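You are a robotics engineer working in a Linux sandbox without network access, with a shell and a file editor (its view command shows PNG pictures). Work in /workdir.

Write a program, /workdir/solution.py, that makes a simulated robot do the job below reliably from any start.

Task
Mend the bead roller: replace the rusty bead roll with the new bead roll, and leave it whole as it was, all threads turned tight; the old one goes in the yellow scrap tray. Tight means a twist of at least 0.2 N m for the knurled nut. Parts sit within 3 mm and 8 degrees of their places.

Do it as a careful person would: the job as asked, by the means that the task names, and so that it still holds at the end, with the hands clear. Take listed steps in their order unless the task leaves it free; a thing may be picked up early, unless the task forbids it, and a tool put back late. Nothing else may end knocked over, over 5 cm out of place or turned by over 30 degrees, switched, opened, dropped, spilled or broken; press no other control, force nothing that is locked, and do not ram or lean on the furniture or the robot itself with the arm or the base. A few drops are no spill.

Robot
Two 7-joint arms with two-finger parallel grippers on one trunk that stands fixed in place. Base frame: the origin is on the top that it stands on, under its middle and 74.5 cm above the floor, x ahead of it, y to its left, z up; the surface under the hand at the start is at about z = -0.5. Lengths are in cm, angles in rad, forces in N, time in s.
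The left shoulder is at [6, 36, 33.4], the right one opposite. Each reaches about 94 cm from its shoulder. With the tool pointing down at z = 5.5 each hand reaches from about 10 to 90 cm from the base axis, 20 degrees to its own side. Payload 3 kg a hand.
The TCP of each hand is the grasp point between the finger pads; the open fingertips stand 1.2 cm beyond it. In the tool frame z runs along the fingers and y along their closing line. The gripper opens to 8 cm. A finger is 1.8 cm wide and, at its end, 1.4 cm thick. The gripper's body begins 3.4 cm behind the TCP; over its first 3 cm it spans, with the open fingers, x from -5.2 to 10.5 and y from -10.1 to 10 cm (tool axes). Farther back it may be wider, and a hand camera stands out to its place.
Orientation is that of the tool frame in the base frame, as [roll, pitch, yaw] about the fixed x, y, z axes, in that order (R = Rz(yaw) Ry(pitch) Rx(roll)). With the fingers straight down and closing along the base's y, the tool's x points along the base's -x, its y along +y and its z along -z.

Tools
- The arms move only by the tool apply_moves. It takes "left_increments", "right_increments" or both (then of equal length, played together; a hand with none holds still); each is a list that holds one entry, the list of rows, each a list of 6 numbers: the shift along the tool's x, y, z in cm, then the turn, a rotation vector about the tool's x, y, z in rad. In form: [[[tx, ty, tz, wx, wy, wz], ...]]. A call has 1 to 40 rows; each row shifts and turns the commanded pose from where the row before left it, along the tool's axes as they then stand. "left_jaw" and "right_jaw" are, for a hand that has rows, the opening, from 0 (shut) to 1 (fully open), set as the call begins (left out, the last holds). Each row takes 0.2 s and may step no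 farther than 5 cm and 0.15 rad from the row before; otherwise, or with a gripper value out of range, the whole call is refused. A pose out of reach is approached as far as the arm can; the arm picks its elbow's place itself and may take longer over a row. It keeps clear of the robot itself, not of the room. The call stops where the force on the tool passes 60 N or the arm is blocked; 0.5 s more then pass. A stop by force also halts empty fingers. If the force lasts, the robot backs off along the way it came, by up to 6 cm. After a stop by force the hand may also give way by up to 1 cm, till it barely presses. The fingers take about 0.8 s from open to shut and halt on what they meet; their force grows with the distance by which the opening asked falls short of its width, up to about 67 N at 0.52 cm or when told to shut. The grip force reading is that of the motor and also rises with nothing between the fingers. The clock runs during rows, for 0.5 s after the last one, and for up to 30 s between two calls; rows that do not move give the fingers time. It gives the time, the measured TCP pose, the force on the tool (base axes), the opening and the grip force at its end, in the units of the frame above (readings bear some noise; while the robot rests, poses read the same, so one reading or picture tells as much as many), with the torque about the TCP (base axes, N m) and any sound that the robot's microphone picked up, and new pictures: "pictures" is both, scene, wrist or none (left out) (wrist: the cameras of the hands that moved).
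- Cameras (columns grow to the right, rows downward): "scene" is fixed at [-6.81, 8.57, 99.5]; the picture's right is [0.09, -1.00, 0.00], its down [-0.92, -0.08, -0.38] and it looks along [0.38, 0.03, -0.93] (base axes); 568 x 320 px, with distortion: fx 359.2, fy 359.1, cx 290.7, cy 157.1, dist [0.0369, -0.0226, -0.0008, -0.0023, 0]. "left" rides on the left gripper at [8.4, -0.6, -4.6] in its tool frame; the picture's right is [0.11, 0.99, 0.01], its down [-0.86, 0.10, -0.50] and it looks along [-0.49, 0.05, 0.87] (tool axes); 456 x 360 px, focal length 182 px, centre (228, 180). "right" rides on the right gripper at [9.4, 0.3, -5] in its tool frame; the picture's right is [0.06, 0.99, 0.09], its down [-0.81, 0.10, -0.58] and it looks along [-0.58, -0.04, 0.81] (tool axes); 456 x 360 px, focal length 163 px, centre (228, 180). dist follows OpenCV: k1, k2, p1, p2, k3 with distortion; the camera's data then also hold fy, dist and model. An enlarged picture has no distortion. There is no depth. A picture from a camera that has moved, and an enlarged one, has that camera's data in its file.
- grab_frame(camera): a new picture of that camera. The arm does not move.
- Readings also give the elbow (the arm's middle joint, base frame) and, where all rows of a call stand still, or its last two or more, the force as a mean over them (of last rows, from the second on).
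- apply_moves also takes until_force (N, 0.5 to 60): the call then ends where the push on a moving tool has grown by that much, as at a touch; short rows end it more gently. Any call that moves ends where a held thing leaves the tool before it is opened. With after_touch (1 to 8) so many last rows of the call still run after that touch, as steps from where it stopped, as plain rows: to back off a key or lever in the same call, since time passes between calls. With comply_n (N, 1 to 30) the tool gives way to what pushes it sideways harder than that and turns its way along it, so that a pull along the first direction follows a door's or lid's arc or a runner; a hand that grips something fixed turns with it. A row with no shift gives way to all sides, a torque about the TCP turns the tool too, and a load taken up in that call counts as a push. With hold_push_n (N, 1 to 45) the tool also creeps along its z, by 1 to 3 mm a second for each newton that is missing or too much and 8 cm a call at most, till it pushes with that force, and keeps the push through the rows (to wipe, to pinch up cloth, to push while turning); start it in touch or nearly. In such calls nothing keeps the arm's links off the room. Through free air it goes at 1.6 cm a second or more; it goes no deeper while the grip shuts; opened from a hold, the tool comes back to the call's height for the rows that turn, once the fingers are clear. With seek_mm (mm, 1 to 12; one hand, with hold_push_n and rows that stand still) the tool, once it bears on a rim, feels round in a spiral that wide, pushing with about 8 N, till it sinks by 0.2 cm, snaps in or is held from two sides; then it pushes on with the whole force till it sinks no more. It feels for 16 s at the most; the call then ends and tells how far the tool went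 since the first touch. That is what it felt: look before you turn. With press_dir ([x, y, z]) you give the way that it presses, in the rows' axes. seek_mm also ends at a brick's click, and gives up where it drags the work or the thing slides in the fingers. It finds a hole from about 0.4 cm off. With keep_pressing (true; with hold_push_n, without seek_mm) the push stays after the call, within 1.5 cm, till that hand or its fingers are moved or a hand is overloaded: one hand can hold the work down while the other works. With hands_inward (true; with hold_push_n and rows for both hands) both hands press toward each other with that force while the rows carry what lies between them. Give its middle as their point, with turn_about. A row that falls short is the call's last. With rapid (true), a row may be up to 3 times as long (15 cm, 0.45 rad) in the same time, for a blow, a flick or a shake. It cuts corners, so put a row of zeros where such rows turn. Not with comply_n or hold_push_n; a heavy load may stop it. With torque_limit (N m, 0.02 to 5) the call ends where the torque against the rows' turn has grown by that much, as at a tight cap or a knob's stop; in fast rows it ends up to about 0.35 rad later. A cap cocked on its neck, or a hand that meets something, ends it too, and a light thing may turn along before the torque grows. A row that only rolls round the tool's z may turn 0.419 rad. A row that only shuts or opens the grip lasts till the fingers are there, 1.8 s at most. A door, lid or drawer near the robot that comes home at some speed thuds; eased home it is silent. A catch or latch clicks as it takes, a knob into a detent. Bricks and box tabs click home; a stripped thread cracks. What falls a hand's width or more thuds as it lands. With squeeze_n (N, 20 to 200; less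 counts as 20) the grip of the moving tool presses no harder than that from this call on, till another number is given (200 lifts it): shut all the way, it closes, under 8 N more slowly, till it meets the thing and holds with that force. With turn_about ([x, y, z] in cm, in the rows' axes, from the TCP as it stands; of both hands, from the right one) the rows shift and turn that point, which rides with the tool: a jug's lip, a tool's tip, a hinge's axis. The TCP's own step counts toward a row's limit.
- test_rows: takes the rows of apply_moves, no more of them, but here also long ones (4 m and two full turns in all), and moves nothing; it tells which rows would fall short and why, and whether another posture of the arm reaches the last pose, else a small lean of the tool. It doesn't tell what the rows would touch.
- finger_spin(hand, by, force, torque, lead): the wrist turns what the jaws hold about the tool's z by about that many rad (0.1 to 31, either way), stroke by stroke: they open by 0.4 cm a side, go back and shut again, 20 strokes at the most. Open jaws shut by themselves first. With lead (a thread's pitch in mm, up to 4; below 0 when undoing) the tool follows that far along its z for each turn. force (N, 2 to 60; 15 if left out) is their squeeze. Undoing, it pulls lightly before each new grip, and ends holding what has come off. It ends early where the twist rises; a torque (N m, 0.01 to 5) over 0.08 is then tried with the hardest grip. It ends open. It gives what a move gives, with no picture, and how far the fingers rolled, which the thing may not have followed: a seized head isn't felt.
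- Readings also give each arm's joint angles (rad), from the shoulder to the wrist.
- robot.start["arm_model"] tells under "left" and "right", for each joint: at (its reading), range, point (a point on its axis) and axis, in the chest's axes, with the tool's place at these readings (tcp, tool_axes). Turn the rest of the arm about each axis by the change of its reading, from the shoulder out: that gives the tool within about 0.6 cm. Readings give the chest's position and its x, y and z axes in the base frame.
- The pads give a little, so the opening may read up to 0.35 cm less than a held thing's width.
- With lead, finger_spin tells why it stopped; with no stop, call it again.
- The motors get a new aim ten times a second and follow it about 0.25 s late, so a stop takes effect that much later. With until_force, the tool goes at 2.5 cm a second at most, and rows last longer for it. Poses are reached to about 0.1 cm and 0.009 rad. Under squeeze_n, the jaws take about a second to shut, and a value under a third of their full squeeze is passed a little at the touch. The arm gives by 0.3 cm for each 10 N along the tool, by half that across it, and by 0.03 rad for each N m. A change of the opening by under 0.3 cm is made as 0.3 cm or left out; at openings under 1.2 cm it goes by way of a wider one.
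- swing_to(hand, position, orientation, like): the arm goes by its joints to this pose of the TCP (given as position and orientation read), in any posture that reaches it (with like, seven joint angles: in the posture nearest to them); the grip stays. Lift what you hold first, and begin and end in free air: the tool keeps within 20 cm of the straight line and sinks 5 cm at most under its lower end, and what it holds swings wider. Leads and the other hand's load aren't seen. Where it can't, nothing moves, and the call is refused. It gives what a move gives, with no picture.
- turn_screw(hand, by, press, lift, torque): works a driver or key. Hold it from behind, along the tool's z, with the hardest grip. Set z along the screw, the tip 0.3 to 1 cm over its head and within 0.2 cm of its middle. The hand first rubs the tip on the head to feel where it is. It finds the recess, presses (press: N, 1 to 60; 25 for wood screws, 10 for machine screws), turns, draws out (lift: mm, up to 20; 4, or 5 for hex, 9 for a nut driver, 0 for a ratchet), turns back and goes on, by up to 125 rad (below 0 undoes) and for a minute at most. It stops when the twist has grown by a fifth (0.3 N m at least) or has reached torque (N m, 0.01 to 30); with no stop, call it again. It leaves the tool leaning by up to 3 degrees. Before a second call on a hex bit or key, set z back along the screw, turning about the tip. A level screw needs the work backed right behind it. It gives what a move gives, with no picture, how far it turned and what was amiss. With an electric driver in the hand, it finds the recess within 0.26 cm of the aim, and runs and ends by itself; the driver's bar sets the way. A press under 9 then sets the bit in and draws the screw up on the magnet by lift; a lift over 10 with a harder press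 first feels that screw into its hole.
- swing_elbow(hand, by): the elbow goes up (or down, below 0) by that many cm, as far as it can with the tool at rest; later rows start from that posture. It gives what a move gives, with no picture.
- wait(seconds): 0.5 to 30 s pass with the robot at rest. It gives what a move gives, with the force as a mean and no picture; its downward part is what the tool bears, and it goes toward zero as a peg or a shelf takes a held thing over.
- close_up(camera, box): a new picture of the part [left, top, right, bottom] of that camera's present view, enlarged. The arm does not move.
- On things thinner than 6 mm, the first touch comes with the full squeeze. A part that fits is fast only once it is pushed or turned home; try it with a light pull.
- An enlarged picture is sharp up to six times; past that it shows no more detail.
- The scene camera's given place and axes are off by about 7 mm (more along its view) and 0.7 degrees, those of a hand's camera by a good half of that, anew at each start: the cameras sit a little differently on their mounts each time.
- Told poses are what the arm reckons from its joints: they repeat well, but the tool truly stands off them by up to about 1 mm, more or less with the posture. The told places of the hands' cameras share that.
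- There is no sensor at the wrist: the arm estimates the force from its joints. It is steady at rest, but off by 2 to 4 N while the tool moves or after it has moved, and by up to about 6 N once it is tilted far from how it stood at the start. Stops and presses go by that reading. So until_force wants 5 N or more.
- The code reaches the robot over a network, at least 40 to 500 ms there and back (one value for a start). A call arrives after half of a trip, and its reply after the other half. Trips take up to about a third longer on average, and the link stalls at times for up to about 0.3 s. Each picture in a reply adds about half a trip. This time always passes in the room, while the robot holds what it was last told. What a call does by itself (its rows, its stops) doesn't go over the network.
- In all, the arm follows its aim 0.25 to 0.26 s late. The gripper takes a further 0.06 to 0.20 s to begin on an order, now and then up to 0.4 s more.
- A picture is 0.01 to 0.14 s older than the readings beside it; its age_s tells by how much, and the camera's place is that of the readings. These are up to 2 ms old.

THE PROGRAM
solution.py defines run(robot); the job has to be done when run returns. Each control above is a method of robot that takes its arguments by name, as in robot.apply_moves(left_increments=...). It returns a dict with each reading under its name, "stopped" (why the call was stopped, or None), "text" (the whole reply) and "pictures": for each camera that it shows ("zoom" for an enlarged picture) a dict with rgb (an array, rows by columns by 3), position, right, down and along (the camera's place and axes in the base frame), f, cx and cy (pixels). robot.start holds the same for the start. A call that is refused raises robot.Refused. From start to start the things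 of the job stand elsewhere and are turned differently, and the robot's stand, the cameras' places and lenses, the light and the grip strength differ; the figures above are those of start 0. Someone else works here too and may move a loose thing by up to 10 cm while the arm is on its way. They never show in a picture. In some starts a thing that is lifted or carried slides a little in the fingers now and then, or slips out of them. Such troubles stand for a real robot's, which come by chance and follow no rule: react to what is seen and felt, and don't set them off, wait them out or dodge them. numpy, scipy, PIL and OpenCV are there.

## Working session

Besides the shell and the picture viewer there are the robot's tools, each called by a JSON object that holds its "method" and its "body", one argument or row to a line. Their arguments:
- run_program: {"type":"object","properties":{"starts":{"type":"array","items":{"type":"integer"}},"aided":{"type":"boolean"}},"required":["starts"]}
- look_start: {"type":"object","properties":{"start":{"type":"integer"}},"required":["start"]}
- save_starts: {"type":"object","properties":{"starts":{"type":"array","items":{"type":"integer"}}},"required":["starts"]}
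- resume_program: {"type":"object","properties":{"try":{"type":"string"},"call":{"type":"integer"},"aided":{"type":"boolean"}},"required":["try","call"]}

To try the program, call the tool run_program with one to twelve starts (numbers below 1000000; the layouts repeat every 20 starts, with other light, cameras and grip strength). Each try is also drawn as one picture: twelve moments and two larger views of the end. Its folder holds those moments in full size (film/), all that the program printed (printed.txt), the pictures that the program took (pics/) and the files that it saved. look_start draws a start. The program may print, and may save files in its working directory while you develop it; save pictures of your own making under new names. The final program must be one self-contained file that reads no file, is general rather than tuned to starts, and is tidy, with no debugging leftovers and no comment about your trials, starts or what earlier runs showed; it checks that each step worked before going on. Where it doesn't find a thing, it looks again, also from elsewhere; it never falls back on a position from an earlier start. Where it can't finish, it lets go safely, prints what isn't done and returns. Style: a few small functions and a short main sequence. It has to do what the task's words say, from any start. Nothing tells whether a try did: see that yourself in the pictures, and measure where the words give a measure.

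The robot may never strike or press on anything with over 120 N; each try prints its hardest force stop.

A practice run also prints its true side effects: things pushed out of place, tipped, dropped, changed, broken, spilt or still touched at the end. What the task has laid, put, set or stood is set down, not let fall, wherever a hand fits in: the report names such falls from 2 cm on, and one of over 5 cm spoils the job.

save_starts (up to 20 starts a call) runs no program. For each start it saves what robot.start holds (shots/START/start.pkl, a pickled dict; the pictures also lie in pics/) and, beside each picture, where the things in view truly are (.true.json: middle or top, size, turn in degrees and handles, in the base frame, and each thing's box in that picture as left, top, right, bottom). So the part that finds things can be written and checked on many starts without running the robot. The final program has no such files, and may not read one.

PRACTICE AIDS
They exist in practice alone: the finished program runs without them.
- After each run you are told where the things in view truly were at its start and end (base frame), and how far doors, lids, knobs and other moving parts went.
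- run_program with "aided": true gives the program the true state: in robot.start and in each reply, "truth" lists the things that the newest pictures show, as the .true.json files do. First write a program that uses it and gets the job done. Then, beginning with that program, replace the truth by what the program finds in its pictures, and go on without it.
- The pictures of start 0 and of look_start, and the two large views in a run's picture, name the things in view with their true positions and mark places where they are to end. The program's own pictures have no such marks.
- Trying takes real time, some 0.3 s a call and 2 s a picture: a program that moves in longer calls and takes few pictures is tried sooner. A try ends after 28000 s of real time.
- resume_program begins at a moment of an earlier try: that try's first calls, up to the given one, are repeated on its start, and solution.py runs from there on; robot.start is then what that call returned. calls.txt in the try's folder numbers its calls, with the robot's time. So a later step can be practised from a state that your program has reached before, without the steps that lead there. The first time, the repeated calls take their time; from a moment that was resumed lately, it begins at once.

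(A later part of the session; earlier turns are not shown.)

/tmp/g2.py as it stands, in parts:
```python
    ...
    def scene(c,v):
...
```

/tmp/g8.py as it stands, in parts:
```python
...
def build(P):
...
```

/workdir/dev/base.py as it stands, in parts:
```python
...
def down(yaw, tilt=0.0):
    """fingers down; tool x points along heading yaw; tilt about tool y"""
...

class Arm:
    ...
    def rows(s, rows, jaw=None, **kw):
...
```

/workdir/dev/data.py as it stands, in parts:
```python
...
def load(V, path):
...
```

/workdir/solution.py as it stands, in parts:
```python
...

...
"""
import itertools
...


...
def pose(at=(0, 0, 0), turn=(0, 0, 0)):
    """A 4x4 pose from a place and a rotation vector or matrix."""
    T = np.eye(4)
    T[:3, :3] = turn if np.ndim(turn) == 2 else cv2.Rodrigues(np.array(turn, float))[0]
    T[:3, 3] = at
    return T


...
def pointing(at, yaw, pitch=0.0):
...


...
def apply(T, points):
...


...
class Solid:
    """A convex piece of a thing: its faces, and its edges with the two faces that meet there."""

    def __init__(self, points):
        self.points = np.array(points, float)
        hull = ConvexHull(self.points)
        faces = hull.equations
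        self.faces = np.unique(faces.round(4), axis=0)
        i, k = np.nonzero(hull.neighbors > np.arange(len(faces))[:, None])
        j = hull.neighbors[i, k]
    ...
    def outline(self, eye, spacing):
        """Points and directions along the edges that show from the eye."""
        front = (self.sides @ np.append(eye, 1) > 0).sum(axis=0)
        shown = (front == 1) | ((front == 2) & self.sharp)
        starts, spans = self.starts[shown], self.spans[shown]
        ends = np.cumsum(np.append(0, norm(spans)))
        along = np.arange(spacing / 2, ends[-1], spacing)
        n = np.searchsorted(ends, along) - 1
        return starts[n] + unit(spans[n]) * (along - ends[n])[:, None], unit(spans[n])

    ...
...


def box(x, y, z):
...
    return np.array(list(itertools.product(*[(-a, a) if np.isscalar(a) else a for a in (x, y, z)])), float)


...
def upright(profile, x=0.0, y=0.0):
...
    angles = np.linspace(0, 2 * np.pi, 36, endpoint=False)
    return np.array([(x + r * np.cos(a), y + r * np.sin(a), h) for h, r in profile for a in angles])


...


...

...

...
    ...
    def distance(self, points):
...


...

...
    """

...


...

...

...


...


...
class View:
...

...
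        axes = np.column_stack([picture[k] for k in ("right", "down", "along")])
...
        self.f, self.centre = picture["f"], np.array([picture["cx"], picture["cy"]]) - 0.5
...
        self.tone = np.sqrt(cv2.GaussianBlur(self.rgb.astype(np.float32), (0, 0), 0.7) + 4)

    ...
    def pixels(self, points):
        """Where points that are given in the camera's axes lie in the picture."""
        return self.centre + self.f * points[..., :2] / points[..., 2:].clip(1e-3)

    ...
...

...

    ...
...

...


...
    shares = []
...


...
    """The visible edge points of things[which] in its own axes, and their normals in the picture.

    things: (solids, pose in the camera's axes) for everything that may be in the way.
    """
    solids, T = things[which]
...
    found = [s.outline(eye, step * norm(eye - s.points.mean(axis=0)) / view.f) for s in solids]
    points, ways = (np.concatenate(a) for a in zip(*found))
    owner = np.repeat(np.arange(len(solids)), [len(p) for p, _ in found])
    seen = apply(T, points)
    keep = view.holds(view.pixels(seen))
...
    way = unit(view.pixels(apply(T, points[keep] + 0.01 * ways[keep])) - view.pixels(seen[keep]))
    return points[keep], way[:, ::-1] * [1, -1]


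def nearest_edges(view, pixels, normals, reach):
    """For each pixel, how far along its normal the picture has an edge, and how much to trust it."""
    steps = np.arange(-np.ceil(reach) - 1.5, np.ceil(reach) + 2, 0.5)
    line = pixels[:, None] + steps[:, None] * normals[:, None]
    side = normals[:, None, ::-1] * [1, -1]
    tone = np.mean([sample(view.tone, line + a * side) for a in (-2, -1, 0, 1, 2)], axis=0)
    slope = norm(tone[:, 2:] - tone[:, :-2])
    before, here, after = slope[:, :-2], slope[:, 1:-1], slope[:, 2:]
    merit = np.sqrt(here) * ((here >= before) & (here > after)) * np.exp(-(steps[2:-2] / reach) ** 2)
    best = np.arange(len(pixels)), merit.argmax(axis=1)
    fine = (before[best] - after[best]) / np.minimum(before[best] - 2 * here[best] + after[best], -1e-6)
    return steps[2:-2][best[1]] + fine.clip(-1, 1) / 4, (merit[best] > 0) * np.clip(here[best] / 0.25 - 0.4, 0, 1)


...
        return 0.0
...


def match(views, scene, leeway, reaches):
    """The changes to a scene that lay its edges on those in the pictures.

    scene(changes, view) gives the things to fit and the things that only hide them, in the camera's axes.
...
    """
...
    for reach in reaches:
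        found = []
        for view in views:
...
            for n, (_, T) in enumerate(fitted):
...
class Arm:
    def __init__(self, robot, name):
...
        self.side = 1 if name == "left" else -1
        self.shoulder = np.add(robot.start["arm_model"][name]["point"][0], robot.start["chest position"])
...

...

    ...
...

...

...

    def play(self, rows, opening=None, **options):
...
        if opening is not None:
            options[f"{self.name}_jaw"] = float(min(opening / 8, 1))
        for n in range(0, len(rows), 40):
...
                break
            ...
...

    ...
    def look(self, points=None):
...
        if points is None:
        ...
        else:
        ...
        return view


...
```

View /tmp/a.png

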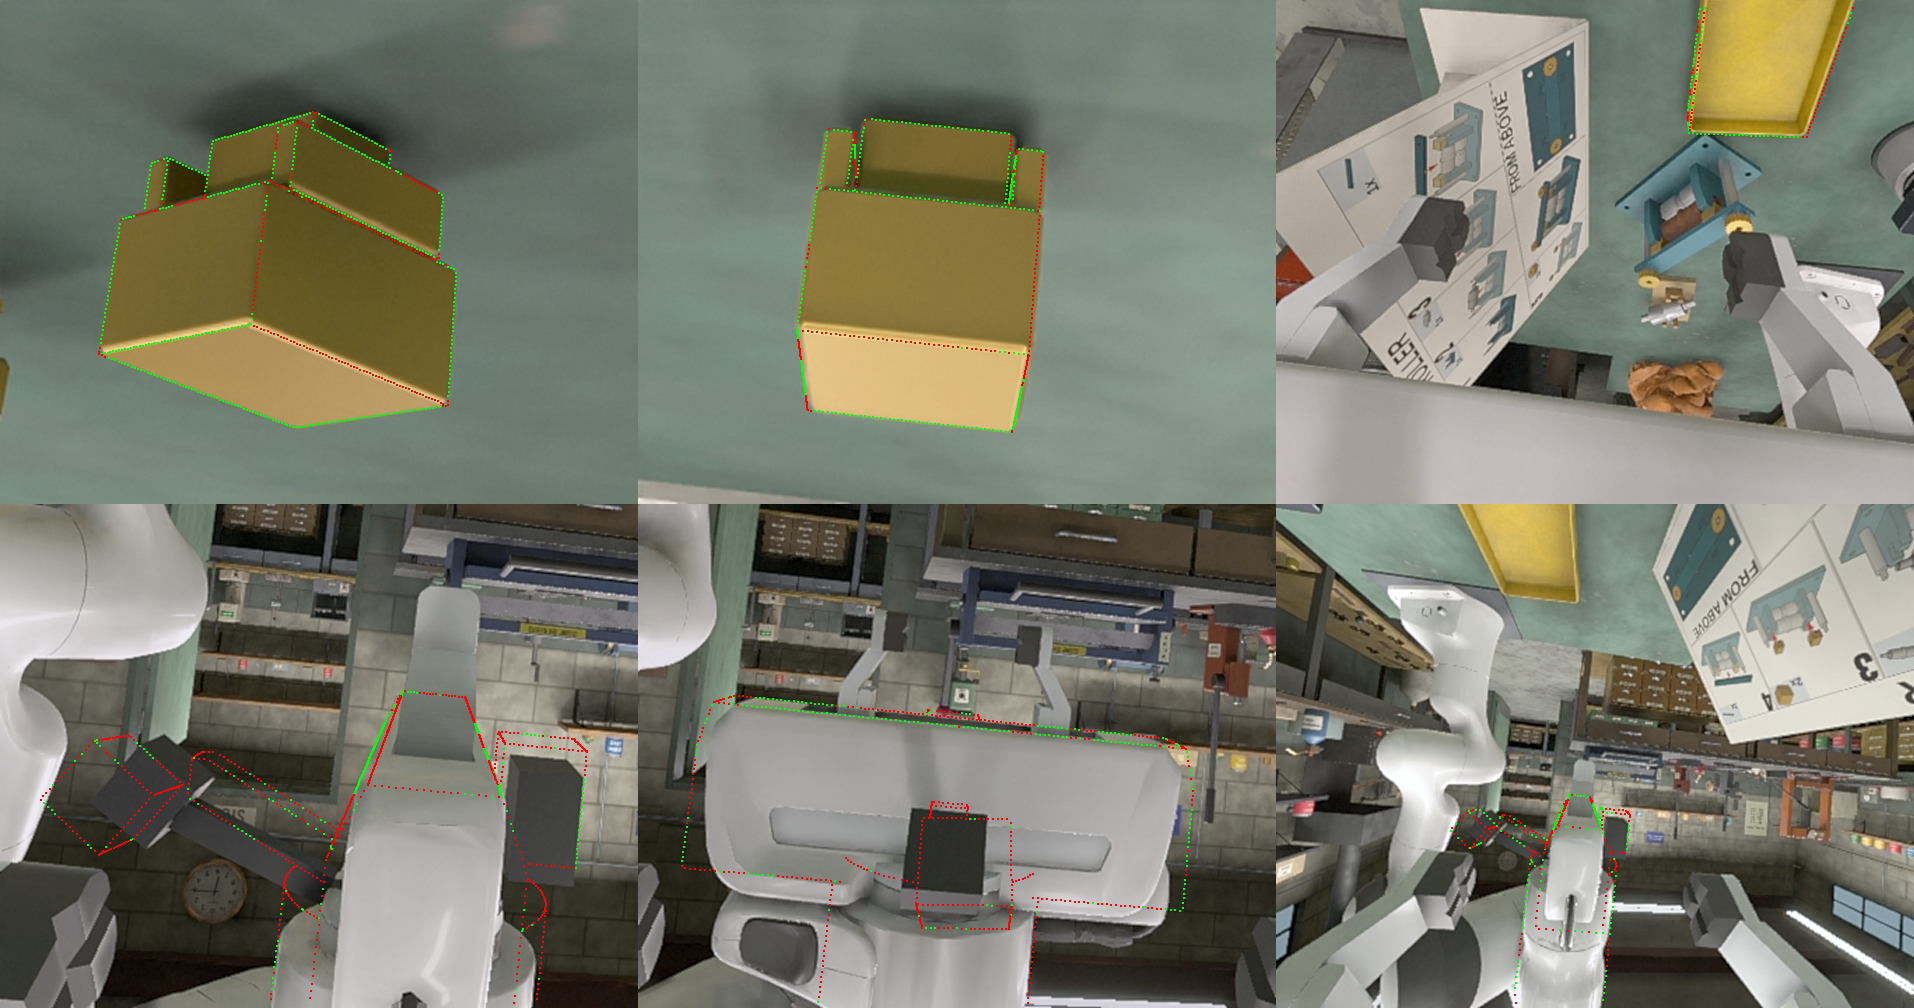

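```bash
cd /workdir
mkdir -p dev/src && cat > dev/src/1_shapes.py <<'E'
"""Mend the bead roller: take it apart, scrap the rusty roll, fit the new one and put it together again.

Every thing has a shape of convex pieces. It is found by its colour and measured by laying the edges of that shape
on the pictures of the hand cameras. Lengths are in cm, angles in rad.
"""
import itertools
from functools import cached_property

import cv2
import numpy as np
from scipy.spatial import ConvexHull, cKDTree
from scipy.spatial.transform import Rotation


class Trouble(Exception):
    """A step has not worked."""


# ---------------------------------------------------------------- poses

def pose(at=(0, 0, 0), turn=(0, 0, 0)):
    """A 4x4 pose from a place and a rotation vector or matrix."""
    T = np.eye(4)
    T[:3, :3] = turn if np.ndim(turn) == 2 else cv2.Rodrigues(np.array(turn, float))[0]
    T[:3, 3] = at
    return T


def level(at, yaw):
    return pose(at, (0, 0, yaw))


def pointing(at, yaw, pitch=0.0):
    """A hand pose with the fingers down. The camera is on the side that yaw points to; pitch raises that side."""
    return level(at, yaw) @ pose(turn=(np.pi, 0, 0)) @ pose(turn=(0, pitch, 0))


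def raised(T, by):
    return pose((0, 0, by)) @ T


def drawn_back(hand, by):
    return hand @ pose((0, 0, -by))


def inv(T):
    return np.linalg.inv(T)


def apply(T, points):
    """The points as moved by a pose, or by each of many poses."""
    shift = T[:3, 3] if T.ndim == 2 else T[:, None, :3, 3]
    return np.asarray(points, float) @ np.swapaxes(T[..., :3, :3], -1, -2) + shift


def place(T):
    return T[..., :3, 3]


def heading(T):
    return np.arctan2(T[1, 0], T[0, 0])


def tilt(T):
    return np.arccos(min(abs(T[2, 2]), 1))


def turn_of(T):
    return Rotation.from_matrix(T[:3, :3]).as_rotvec()


def norm(v):
    return np.linalg.norm(v, axis=-1)


def unit(v):
    return v / (norm(v)[..., None] + 1e-12)


def wrap(angle):
    return (angle + np.pi) % (2 * np.pi) - np.pi


# ---------------------------------------------------------------- shapes

class Solid:
    """A convex piece of a thing: its faces, and its edges with the two faces that meet there."""

    def __init__(self, points):
        self.points = np.array(points, float)
        hull = ConvexHull(self.points)
        faces = hull.equations
        self.faces = np.unique(faces.round(4), axis=0)
        i, k = np.nonzero(hull.neighbors > np.arange(len(faces))[:, None])
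        j = hull.neighbors[i, k]
        bend = np.sum(faces[i, :3] * faces[j, :3], axis=1)
        i, j, k, bend = (a[bend < 0.99999] for a in (i, j, k, bend))
        self.starts = self.points[hull.simplices[i, k - 1]]
        self.spans = self.points[hull.simplices[i, k - 2]] - self.starts
        self.sides, self.sharp = np.stack([faces[i], faces[j]]), bend < 0.75

    def outline(self, eye, spacing):
        """Points and directions along the edges that show from the eye."""
        front = (self.sides @ np.append(eye, 1) > 0).sum(axis=0)
        shown = (front == 1) | ((front == 2) & self.sharp)
        starts, spans = self.starts[shown], self.spans[shown]
        ends = np.cumsum(np.append(0, norm(spans)))
        along = np.arange(spacing / 2, ends[-1], spacing)
        n = np.searchsorted(ends, along) - 1
        return starts[n] + unit(spans[n]) * (along - ends[n])[:, None], unit(spans[n])

    def hides(self, eye, points, margin=0.01):
        height = self.faces[:, :3] @ eye + self.faces[:, 3] - margin
        rate = (points - eye) @ self.faces[:, :3].T + 1e-12
        t = -height / rate
        return np.where(rate < 0, t, 0).max(axis=1).clip(0) < np.where(rate > 0, t, 1).min(axis=1).clip(None, 1)

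    def distance(self, points):
        return (points @ self.faces[:, :3].T + self.faces[:, 3]).max(axis=-1)

    def skin(self, spacing):
        """Points spread over the surface."""
        low, high = self.points.min(axis=0), self.points.max(axis=0)
        grid = box(*[np.linspace(a, b, int((b - a) / spacing) + 2) for a, b in zip(low, high)])
        heights = grid @ self.faces[:, :3].T + self.faces[:, 3]
        depth = heights.max(axis=1)
        return (grid - depth[:, None] * self.faces[heights.argmax(axis=1), :3])[abs(depth) < spacing / 2]


def box(x, y, z):
    """All points with these coordinates; a single number stands for minus and plus that much."""
    return np.array(list(itertools.product(*[(-a, a) if np.isscalar(a) else a for a in (x, y, z)])), float)


def prism(xs, section):
    return np.array([(x, y, z) for x in xs for y, z in section], float)


def upright(profile, x=0.0, y=0.0):
    """Points of a turned piece, from (height, radius) pairs."""
    angles = np.linspace(0, 2 * np.pi, 36, endpoint=False)
    return np.array([(x + r * np.cos(a), y + r * np.sin(a), h) for h, r in profile for a in angles])


def lying(profile, z=0.0):
    return upright(profile, x=z)[:, ::-1]


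def mirrored(pieces, axis=0):
    return pieces + [p * np.where(np.arange(3) == axis, -1, 1) for p in pieces]


def hole(z, radius, x=0.0, y=0.0):
    """A thin disc that stands for the rim of a hole."""
    return upright([(z - 0.1, radius), (z + 0.015, radius)], x, y)


# The proportions of the things. Their size is measured in the pictures. A first piece is what others may lie on.
CHEEK = prism((4.3, 5.7), [(0.64, 1.2), (3, 1.2), (3, 5.7), (2.2, 8), (0.79, 8), (0.64, 7.85)])
FRAME = [box(10, 5.5, (0, 1.2))] + mirrored(mirrored([CHEEK, hole(1.2, 0.45, 8.6, 4.1)], 1) + [
    box((4.3, 5.7), 0.64, (1.2, 5.7)), lying([(0.6, 1.6), (3.5, 1.6)], 3),
    upright([(1.2, 0.8), (9.4, 0.8)], 8), upright([(9.4, 0.39), (10.85, 0.39), (11, 0.28)], 8)])
ROLL = [lying([(-3.5, 1.6), (3.5, 1.6)]), lying([(-0.45, 1.6), (-0.12, 1.85), (0.12, 1.85), (0.45, 1.6)]),
        lying([(-4.2, 0.8), (4.2, 0.8)]), lying([(-6, 0.52), (-5.9, 0.6), (5.9, 0.6), (6, 0.52)])]
KEEPER = [box(1.035, 1.36, (1.03, 2.39)), box(0.7, 0.56, (0, 1.03))] + mirrored([box((0.78, 1.035), 1.07, (0.35, 1))])
BAR = [box(9.6, 1.5, (0, 0.8))] + mirrored([hole(0.8, 0.45, 8)])
NUT = [upright([(0, 1.45), (1.4, 1.45)]), hole(1.4, 0.37)]
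REST = [box(7.5, 4, (0, 1.15))] + mirrored(
    [box((4.6, 5.6), 1.55, (1.15, 2.75))] + mirrored([box((4.6, 5.6), (0.72, 1.55), (2.75, 3.55))], 1))
TRAY = ([box(9.6, 6.5, (0, 0.4))] + mirrored([box((9.2, 9.6), 6.5, (0, 3))])
        + mirrored([box(9.6, (6.1, 6.5), (0, 3))], 1))
LEAFLET = [prism((-21, 21), [(-9.65, 0), (9.65, 0), (9.65, 26.5)])]
STUD_LENGTH, PITCH = 0.8, 0.125

# The hand in tool axes. A finger's y counts from the face of its pad.
FINGER = [Solid(p) for p in (
    box(0.868, (0, 0.935), (-0.42, 1.11)), prism((-0.84, 0.84), [(0.9, -0.42), (1.447, -0.42), (1.447, 1), (0.9, 1.11)]),
    np.vstack([box(0.84, (0.776, 1.569), [-0.42]), box(1.11, (1.934, 2.7), [-2.47])]))]
KNUCKLE = [Solid(box(1.15, (1.1, 2.75), (-3.6, -1.9)))]
PALM = [Solid(np.vstack([box(1.5, 10.1, [-3.4]), box(2.3, 10.3, (-5, -10))]))]
FITTINGS = [Solid(p) for p in (
    box((-5.2, -2.3), 1.4, (-8, -3.8)), np.vstack([box((8, 9.6), 1.5, [-3.8]), box((6.7, 10.9), 1.6, (-5, -7.5))]),
    np.vstack([box([7], 0.7, (-5.5, -7)), box([2], 0.7, (-8, -9.5))]))]
WRIST = Solid(upright([(-10, 6), (-28, 6)]))
FINGER_SKIN = np.vstack([s.skin(0.5) for s in FINGER + KNUCKLE])
HAND_SKIN = np.vstack([s.skin(0.9) for s in PALM + FITTINGS] + [WRIST.skin(3)])


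class Thing:
    """A thing with its shape, and its pose on whatever carries it: the frame, a hand or the table."""

    def __init__(self, name, colour, pieces, lies=(pose(),)):
        self.name, self.colour, self.lies = name, colour, lies
        self.carrier = self.local = None
        self.reshape(pieces)

    def reshape(self, pieces):
        self.solids = [Solid(p) for p in pieces]
        points = np.vstack(pieces)
        self.corners = box(*zip(points.min(axis=0), points.max(axis=0)))
        self.bounds, self.span = Solid(self.corners), np.ptp(points, axis=0).max()

    def stretch(self, factors):
        self.reshape([s.points * factors for s in self.solids])

    @property
    def pose(self):
        return self.carrier.pose @ self.local if self.carrier else self.local

    def put(self, T, carrier=None):
        self.carrier, self.local = carrier, inv(carrier.pose) @ T if carrier else T

    def distance(self, points):
        """How near the nearest of the points comes."""
        points = apply(inv(self.pose), points)
        rough = self.bounds.distance(points)
        near = points[rough < 2]
        return min(s.distance(near).min() for s in self.solids) if len(near) else rough.min()


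class Part(Thing):
    """A thing that has a seat on the frame.

    depth: how far it slides down into the seat. width: what the jaws span. grips: hand poses in its own axes.
    turns: the turns that leave it looking the same.
    """

    def __init__(self, name, colour, pieces, seat, depth, width, grips, turns=(pose(),), lies=(pose(),)):
        super().__init__(name, colour, pieces, lies)
        self.seat, self.depth, self.width, self.grips, self.turns = pose(seat), depth, width, grips, turns


def make_parts(size):
    """The nuts, the bar, the keepers and the rolls of a roller of this size."""
    def sized(pieces, *seat):
        return [p * size for p in pieces], np.multiply(seat, size)

    def from_above(height):
        return [pointing((0, 0, height), yaw) for yaw in (0, np.pi)]

    spins = [level((0, 0, 0), yaw) for yaw in np.arange(12) * np.pi / 6]
    rolls = [spin @ pose(turn=(a, 0, 0)) for spin in spins[::6] for a in np.arange(40) * np.pi / 20]
    on_barrel = [pointing((x * size, 0, 0), 0, pitch) @ pose((0, 0, -0.33))
                 for x in (1.65, -1.65, 2.5, -2.5) for pitch in (0, 0.15, 0.3, 0.45)]
    on_bead = [pose((0, 0, 1.85 * size))]
    nuts = [Part("knurled nut", "brass", *sized(NUT, x, 0, 10.2), STUD_LENGTH * size, 2.9 * size,
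                 from_above(1.45)[:1], spins) for x in (8, -8)]
    bar = Part("bridge bar", "teal", *sized(BAR, 0, 0, 9.4), 1.6 * size, 3 * size, from_above(1.3))
    keepers = [Part("keeper", "brass", *sized(KEEPER, x, 0, 7), size, 2.8 * size, from_above(size + 1.35))
               for x in (5, -5)]
    old, new = (Part(name, colour, *sized(ROLL, 0, 0, 6.3), 2.3 * size, 3.2 * size, on_barrel, rolls, on_bead)
                for name, colour in (("rusty roll", "rust"), ("new roll", "grey")))
    return nuts, bar, keepers, old, new
E
cat > dev/src/2_pictures.py <<'E'


# ---------------------------------------------------------------- pictures

# Logarithms of red and of blue over green, less those of the mat in the same picture.
COLOURS = {"mat": (0, 0), "grey": (0.24, 0.17), "teal": (-0.35, 0.3), "brass": (0.48, -0.7), "wood": (0.42, -0.15),
           "rust": (0.75, -0.2)}
TABLE = box(np.arange(8, 70.0), np.arange(-52, 62.0), [0])


def sample(image, pixels):
    return cv2.remap(image, pixels.astype(np.float32), None, cv2.INTER_LINEAR, borderMode=cv2.BORDER_REPLICATE)


def hidden(points, things, margin):
    """Which of the points lie behind one of the things; all in the camera's axes."""
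    behind = np.zeros(len(points), bool)
    for solids, T in things:
        for solid in solids:
            behind |= solid.hides(place(inv(T)), apply(inv(T), points), margin)
    return behind


def jaws(opening):
    return [level((0, 0, 0), yaw) @ pose((0, opening / 2, 0)) for yaw in (0, np.pi)]


class View:
    """A picture from a hand's camera."""

    def __init__(self, picture, arm):
        self.rgb, self.arm, self.opening = np.asarray(picture["rgb"]), arm, arm.opening
        axes = np.column_stack([picture[k] for k in ("right", "down", "along")])
        self.told = pose(picture["position"], Rotation.from_matrix(axes).as_matrix())
        self.told_mount = inv(arm.pose) @ self.told
        self.f, self.centre = picture["f"], np.array([picture["cx"], picture["cy"]]) - 0.5
        self.size = np.array(self.rgb.shape[1::-1])
        self.tone = np.sqrt(cv2.GaussianBlur(self.rgb.astype(np.float32), (0, 0), 0.7) + 4)

    @property
    def from_base(self):
        return inv(self.told @ self.arm.lens_error)

    def pixels(self, points):
        """Where points that are given in the camera's axes lie in the picture."""
        return self.centre + self.f * points[..., :2] / points[..., 2:].clip(1e-3)

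    def holds(self, pixels):
        return np.all((pixels > 3) & (pixels < self.size - 4), axis=-1)

    def own_hand(self, mount):
        """The fingers, and the rest of the hand, in the camera's axes."""
        fingers = [inv(mount) @ jaw for jaw in jaws(self.opening)]
        return [(FINGER, T) for T in fingers], [(KNUCKLE, T) for T in fingers] + [(PALM, inv(mount))]

    def pick(self, image, points, outside):
        """What an image of this view's size has at these points of the base frame."""
        pixels = self.pixels(apply(self.from_base, points))
        column, row = np.moveaxis(pixels.round().clip(0, self.size - 1).astype(int), -1, 0)
        values = image[row, column]
        values[~self.holds(pixels)] = outside
        return values

    @cached_property
    def labels(self):
        """For each pixel the number of the nearest of the COLOURS, or -1 on the robot's hand."""
        logs = np.log(cv2.medianBlur(self.rgb, 3) + 8.0)
        hues = logs[..., ::2] - logs[..., 1:2]
        table = self.pick(hues, TABLE[::3], 0)
        green = np.vstack([table[table.sum(axis=1) < -0.1], [(-0.25, -0.18)]])
        mat = green[cKDTree(green).query_ball_point(green, 0.05, return_length=True).argmax()]
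        labels = norm(hues[:, :, None] - mat - list(COLOURS.values())).argmin(axis=2).astype(np.int16)
        for solids, T in itertools.chain(*self.own_hand(self.arm.mount)):
            for solid in solids:
                points = apply(T, solid.skin(0.5))
                rim = cv2.convexHull(self.pixels(points[points[:, 2] > 0.5]).astype(np.int32))
                cv2.polylines(cv2.fillConvexPoly(labels, rim, -1), [rim], True, -1, 7)
        return labels

    def shows(self, colour, points):
        """Which of the points of the base frame have this colour, and which are in view at all."""
        labels = self.pick(self.labels, points, -1)
        return labels == list(COLOURS).index(colour), labels >= 0


def colour_scores(view, thing, poses):
    """For each pose, how well the thing would cover a patch of its colour."""
    inner = np.vstack([s.skin(thing.span / 10) for s in thing.solids])
    inner = inner[np.linspace(0, len(inner) - 1, 60).astype(int)]
    middle = thing.corners.mean(axis=0)
    outer = Solid(thing.corners + np.sign(thing.corners - middle) * (0.8 + thing.span / 30)).skin(thing.span / 4 + 0.5)
    shares = []
    for points in (middle + 0.9 * (inner - middle), outer):
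        coloured, in_view = view.shows(thing.colour, apply(poses, points))
        shares.append(coloured.sum(axis=1) / np.maximum(in_view.sum(axis=1), 0.7 * len(points)))
    return shares[0] - 0.8 * shares[1]


def edge_points(view, things, which, step=5):
    """The visible edge points of things[which] in its own axes, and their normals in the picture.

    things: (solids, pose in the camera's axes) for everything that may be in the way.
    """
    solids, T = things[which]
    eye = place(inv(T))
    found = [s.outline(eye, step * norm(eye - s.points.mean(axis=0)) / view.f) for s in solids]
    points, ways = (np.concatenate(a) for a in zip(*found))
    owner = np.repeat(np.arange(len(solids)), [len(p) for p, _ in found])
    seen = apply(T, points)
    keep = view.holds(view.pixels(seen))
    for n, solid in enumerate(solids):
        test = keep & (owner != n)
        keep[test] = ~solid.hides(eye, points[test])
    keep[keep] = ~hidden(seen[keep], things[:which] + things[which + 1:], -0.03)
    way = unit(view.pixels(apply(T, points[keep] + 0.01 * ways[keep])) - view.pixels(seen[keep]))
    return points[keep], way[:, ::-1] * [1, -1]


def nearest_edges(view, pixels, normals, reach):
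    """For each pixel, how far along its normal the picture has an edge, and how much to trust it."""
    steps = np.arange(-np.ceil(reach) - 1.5, np.ceil(reach) + 2, 0.5)
    line = pixels[:, None] + steps[:, None] * normals[:, None]
    side = normals[:, None, ::-1] * [1, -1]
    tone = np.mean([sample(view.tone, line + a * side) for a in (-2, -1, 0, 1, 2)], axis=0)
    slope = norm(tone[:, 2:] - tone[:, :-2])
    before, here, after = slope[:, :-2], slope[:, 1:-1], slope[:, 2:]
    merit = np.sqrt(here) * ((here >= before) & (here > after)) * np.exp(-(steps[2:-2] / reach) ** 2)
    best = np.arange(len(pixels)), merit.argmax(axis=1)
    fine = (before[best] - after[best]) / np.minimum(before[best] - 2 * here[best] + after[best], -1e-6)
    return steps[2:-2][best[1]] + fine.clip(-1, 1) / 4, (merit[best] > 0) * np.clip(here[best] / 0.25 - 0.4, 0, 1)


def support(view, things, which):
    """The share of a thing's edges that the picture bears out."""
    points, normals = edge_points(view, things, which)
    if len(points) < 12:
        return 0.0
    seen = apply(things[which][1], points)
    slack = max(1.0, 0.05 * view.f / np.median(seen[:, 2]))
    gaps, trust = nearest_edges(view, view.pixels(seen), normals, 3 * slack)
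    return np.mean((abs(gaps) < slack) * np.minimum(2 * trust, 1))


def match(views, scene, leeway, reaches):
    """The changes to a scene that lay its edges on those in the pictures.

    scene(changes, view) gives the things to fit and the things that only hide them, in the camera's axes.
    leeway tells how large each change is likely to be; reaches are the search widths of the rounds.
    """
    basis = np.diag(leeway)[np.flatnonzero(leeway)]
    x = np.zeros(len(basis))
    for reach in reaches:
        found = []
        for view in views:
            fitted, hiding = scene(x @ basis, view)
            nudged = [scene(x @ basis + 1e-3 * change, view)[0] for change in basis]
            for n, (_, T) in enumerate(fitted):
                points, normals = edge_points(view, fitted + hiding, n)
                if len(points):
                    width = max(1.5, reach * view.f / np.median(apply(T, points)[:, 2]))
                    pixels = view.pixels(apply(T, points))
                    moved = np.array([view.pixels(apply(other[n][1], points)) - pixels for other in nudged])
                    found.append((np.sum(moved * normals, axis=2).T * 1e3, np.full(len(points), width / 3),
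                                  *nearest_edges(view, pixels, normals, width)))
        if not found:
            break
        slopes, spread, gaps, trust = (np.concatenate(a) for a in zip(*found))
        step = np.zeros(len(x))
        for _ in range(8):
            weighed = slopes.T * trust / (spread ** 2 + (gaps - slopes @ step) ** 2) / 4
            step = np.linalg.solve(weighed @ slopes + np.eye(len(x)), weighed @ gaps - x)
        x += step
    return x @ basis
E
cat > dev/src/3_arm.py <<'E'


# ---------------------------------------------------------------- arms

STILL = [0.0] * 6


class Arm:
    def __init__(self, robot, name):
        self.robot, self.name = robot, name
        self.side = 1 if name == "left" else -1
        self.shoulder = np.add(robot.start["arm_model"][name]["point"][0], robot.start["chest position"])
        self.note(robot.start)
        self.lens = View(robot.start["pictures"][name], self)
        self.told_mount, self.lens_error = self.lens.told_mount, pose()
        self.load = None

    def note(self, reply):
        turn = Rotation.from_euler("xyz", reply[f"{self.name}_orientation"])
        self.pose = pose(reply[f"{self.name}_position"], turn.as_matrix())
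        self.opening, self.force = reply[f"{self.name}_gripper_width"], np.array(reply[f"{self.name}_ft_force"])
        self.stopped = reply.get("stopped")

    @property
    def mount(self):
        return self.told_mount @ self.lens_error

    def bearing(self, hand):
        return np.arctan2(*(apply(hand, (0, 0, -21)) - self.shoulder)[1::-1])

    def twist(self, hand):
        """How far the last joint stands from the middle of its range at this pose of the hand."""
        return wrap(heading(hand) - self.bearing(hand) - np.pi + self.side * np.pi / 4)

    def strain(self, hand):
        """Zero where the arm has room to spare at this pose of the hand, and about one at the end of its range."""
        wrist = apply(hand, (0, 0, -21)) - self.shoulder
        return max(0, (33 - norm(wrist[:2])) / 3, (norm(wrist) - 72) / 6, (abs(self.twist(hand)) - 2.1) / 0.6)

    def path(self, start, goal, stride=4.0, bow=0.0):
        """Hand poses from start to goal, turning the way that the wrist has room for. bow bends the line aside."""
        a, b = place(start), place(goal)
        swing = self.twist(goal) - self.twist(start) + self.bearing(goal) - self.bearing(start)
        lean = turn_of(inv(level(a, swing) @ start) @ goal)
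        aside = bow * unit(np.cross(b - a, (0, 0, 1)))
        n = int(np.ceil(max(np.hypot(norm(b - a), np.pi * bow) / stride, (abs(swing) + norm(lean)) / 0.145, 1)))
        return [pose(a + t * (b - a) + np.sin(np.pi * t) * aside,
                     (level(a, t * swing) @ start @ pose(turn=t * lean))[:3, :3]) for t in np.arange(1, n + 1) / n]

    def play(self, rows, opening=None, **options):
        """Runs the rows, and tells whether they ran to their end."""
        if opening is not None:
            options[f"{self.name}_jaw"] = float(min(opening / 8, 1))
        for n in range(0, len(rows), 40):
            self.note(self.robot.apply_moves(**{f"{self.name}_increments": [rows[n:n + 40]]}, **options))
            if self.stopped:
                break
        if self.load and self.opening < self.load.width / 2:
            part, self.load = self.load, None
            part.put(part.pose)
            raise Trouble(f"the {part.name} slipped out of the fingers")
        return not self.stopped

    def follow(self, poses, **options):
        steps = [inv(a) @ b for a, b in zip([self.pose] + poses, poses)]
        return self.play([[*map(float, place(s)), *map(float, turn_of(s))] for s in steps], **options)

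    def move(self, goal, stride=4.0, **options):
        return self.follow(self.path(self.pose, goal, stride), **options)

    def look(self, points=None):
        """A picture, enlarged to these points if any are given."""
        if points is None:
            view = View(self.robot.grab_frame(camera=self.name)["pictures"][self.name], self)
        else:
            size = self.lens.size
            pixels = self.lens.pixels(apply(inv(self.pose @ self.mount), points)).clip(0, size)
            low, high = pixels.min(axis=0), pixels.max(axis=0)
            half = size / 2 * np.clip(max((high - low + 30) / size), 0.25, 1)
            middle = np.clip((low + high) / 2, half, size - half)
            part = [int(v) for v in (*(middle - half), *(middle + half))]
            view = View(self.robot.close_up(camera=self.name, box=part)["pictures"]["zoom"], self)
        return view
E
cat > dev/collect.py <<'E'


def run(robot):
    import pickle
    L, R = Arm(robot, 'left'), Arm(robot, 'right')
    tr = {t['name']: t for t in robot.start['truth']}
    out = []
    def keep(tag, A, pts=None):
        v = A.look(pts); d = dict(v.__dict__); d.pop('tone'); d.pop('arm'); out.append((tag, A.name, d))
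    def tb(name):
        t = tr[name]; return apply(level(t['centre'], np.radians(t['yaw'])), box(*np.array(t['size']) / 2))
    grab = robot.grab_frame
    class Rb:
        def __getattr__(s, k): return getattr(robot, k)
        def grab_frame(s, **k):
            r = robot.grab_frame(**k); tr.update({t['name']: t for t in r['truth']}); return r
    L.robot = R.robot = Rb()
    fing = lambda A: apply(A.pose, box(1, A.opening / 2 + 1.6, (-2, 1.2)))
    for A in (L, R):
        A.move(raised(A.pose, max(0, 35 - A.pose[2, 3])))
    R.move(pointing((42, -25, 33), np.pi, .3)); keep('survey', R); keep('fingers', R, fing(R)); keep('tray', R, tb('scrap tray')); keep('frame', R, tb('bead roller frame'))
    L.move(pointing((38, 28, 33), np.pi, .3)); keep('survey', L); keep('fingers', L, fing(L)); keep('roll', L, tb('roll rest')); keep('frame', L, tb('bead roller frame'))
    L.move(pointing((38, 50, 33), np.pi, .3), opening=3); keep('survey', L); keep('fingers', L, fing(L)); keep('roll', L, tb('roll rest'))
    R.move(pointing((36, 2, 33), np.pi, .3), opening=3); keep('survey', R); keep('fingers', R, fing(R)); keep('frame', R, tb('bead roller frame'))
    fr = tr['bead roller frame']
    F = level((*fr['centre'][:2], fr['foot_top_z'][0]), np.radians(fr['yaw']))
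    at = apply(F, (0, 0, 18)); h0 = -R.twist(pointing(at, 0))
    for a, d in ((0, 0), (2, 0), (-2, 0), (0, -8)):
        R.move(pointing(at, h0 + a) @ pose((d, 0, 0)), opening=5); keep('near', R, tb('bead roller frame'))
    pickle.dump((tr, out), open('data.pkl', 'wb'))
E
cat dev/src/[123]_*.py dev/collect.py > solution.py && python3 -c "
import solution as S; print(len(S.HAND_SKIN),len(S.FINGER_SKIN)); S.make_parts(.96)"
```

```text
1234 348
```

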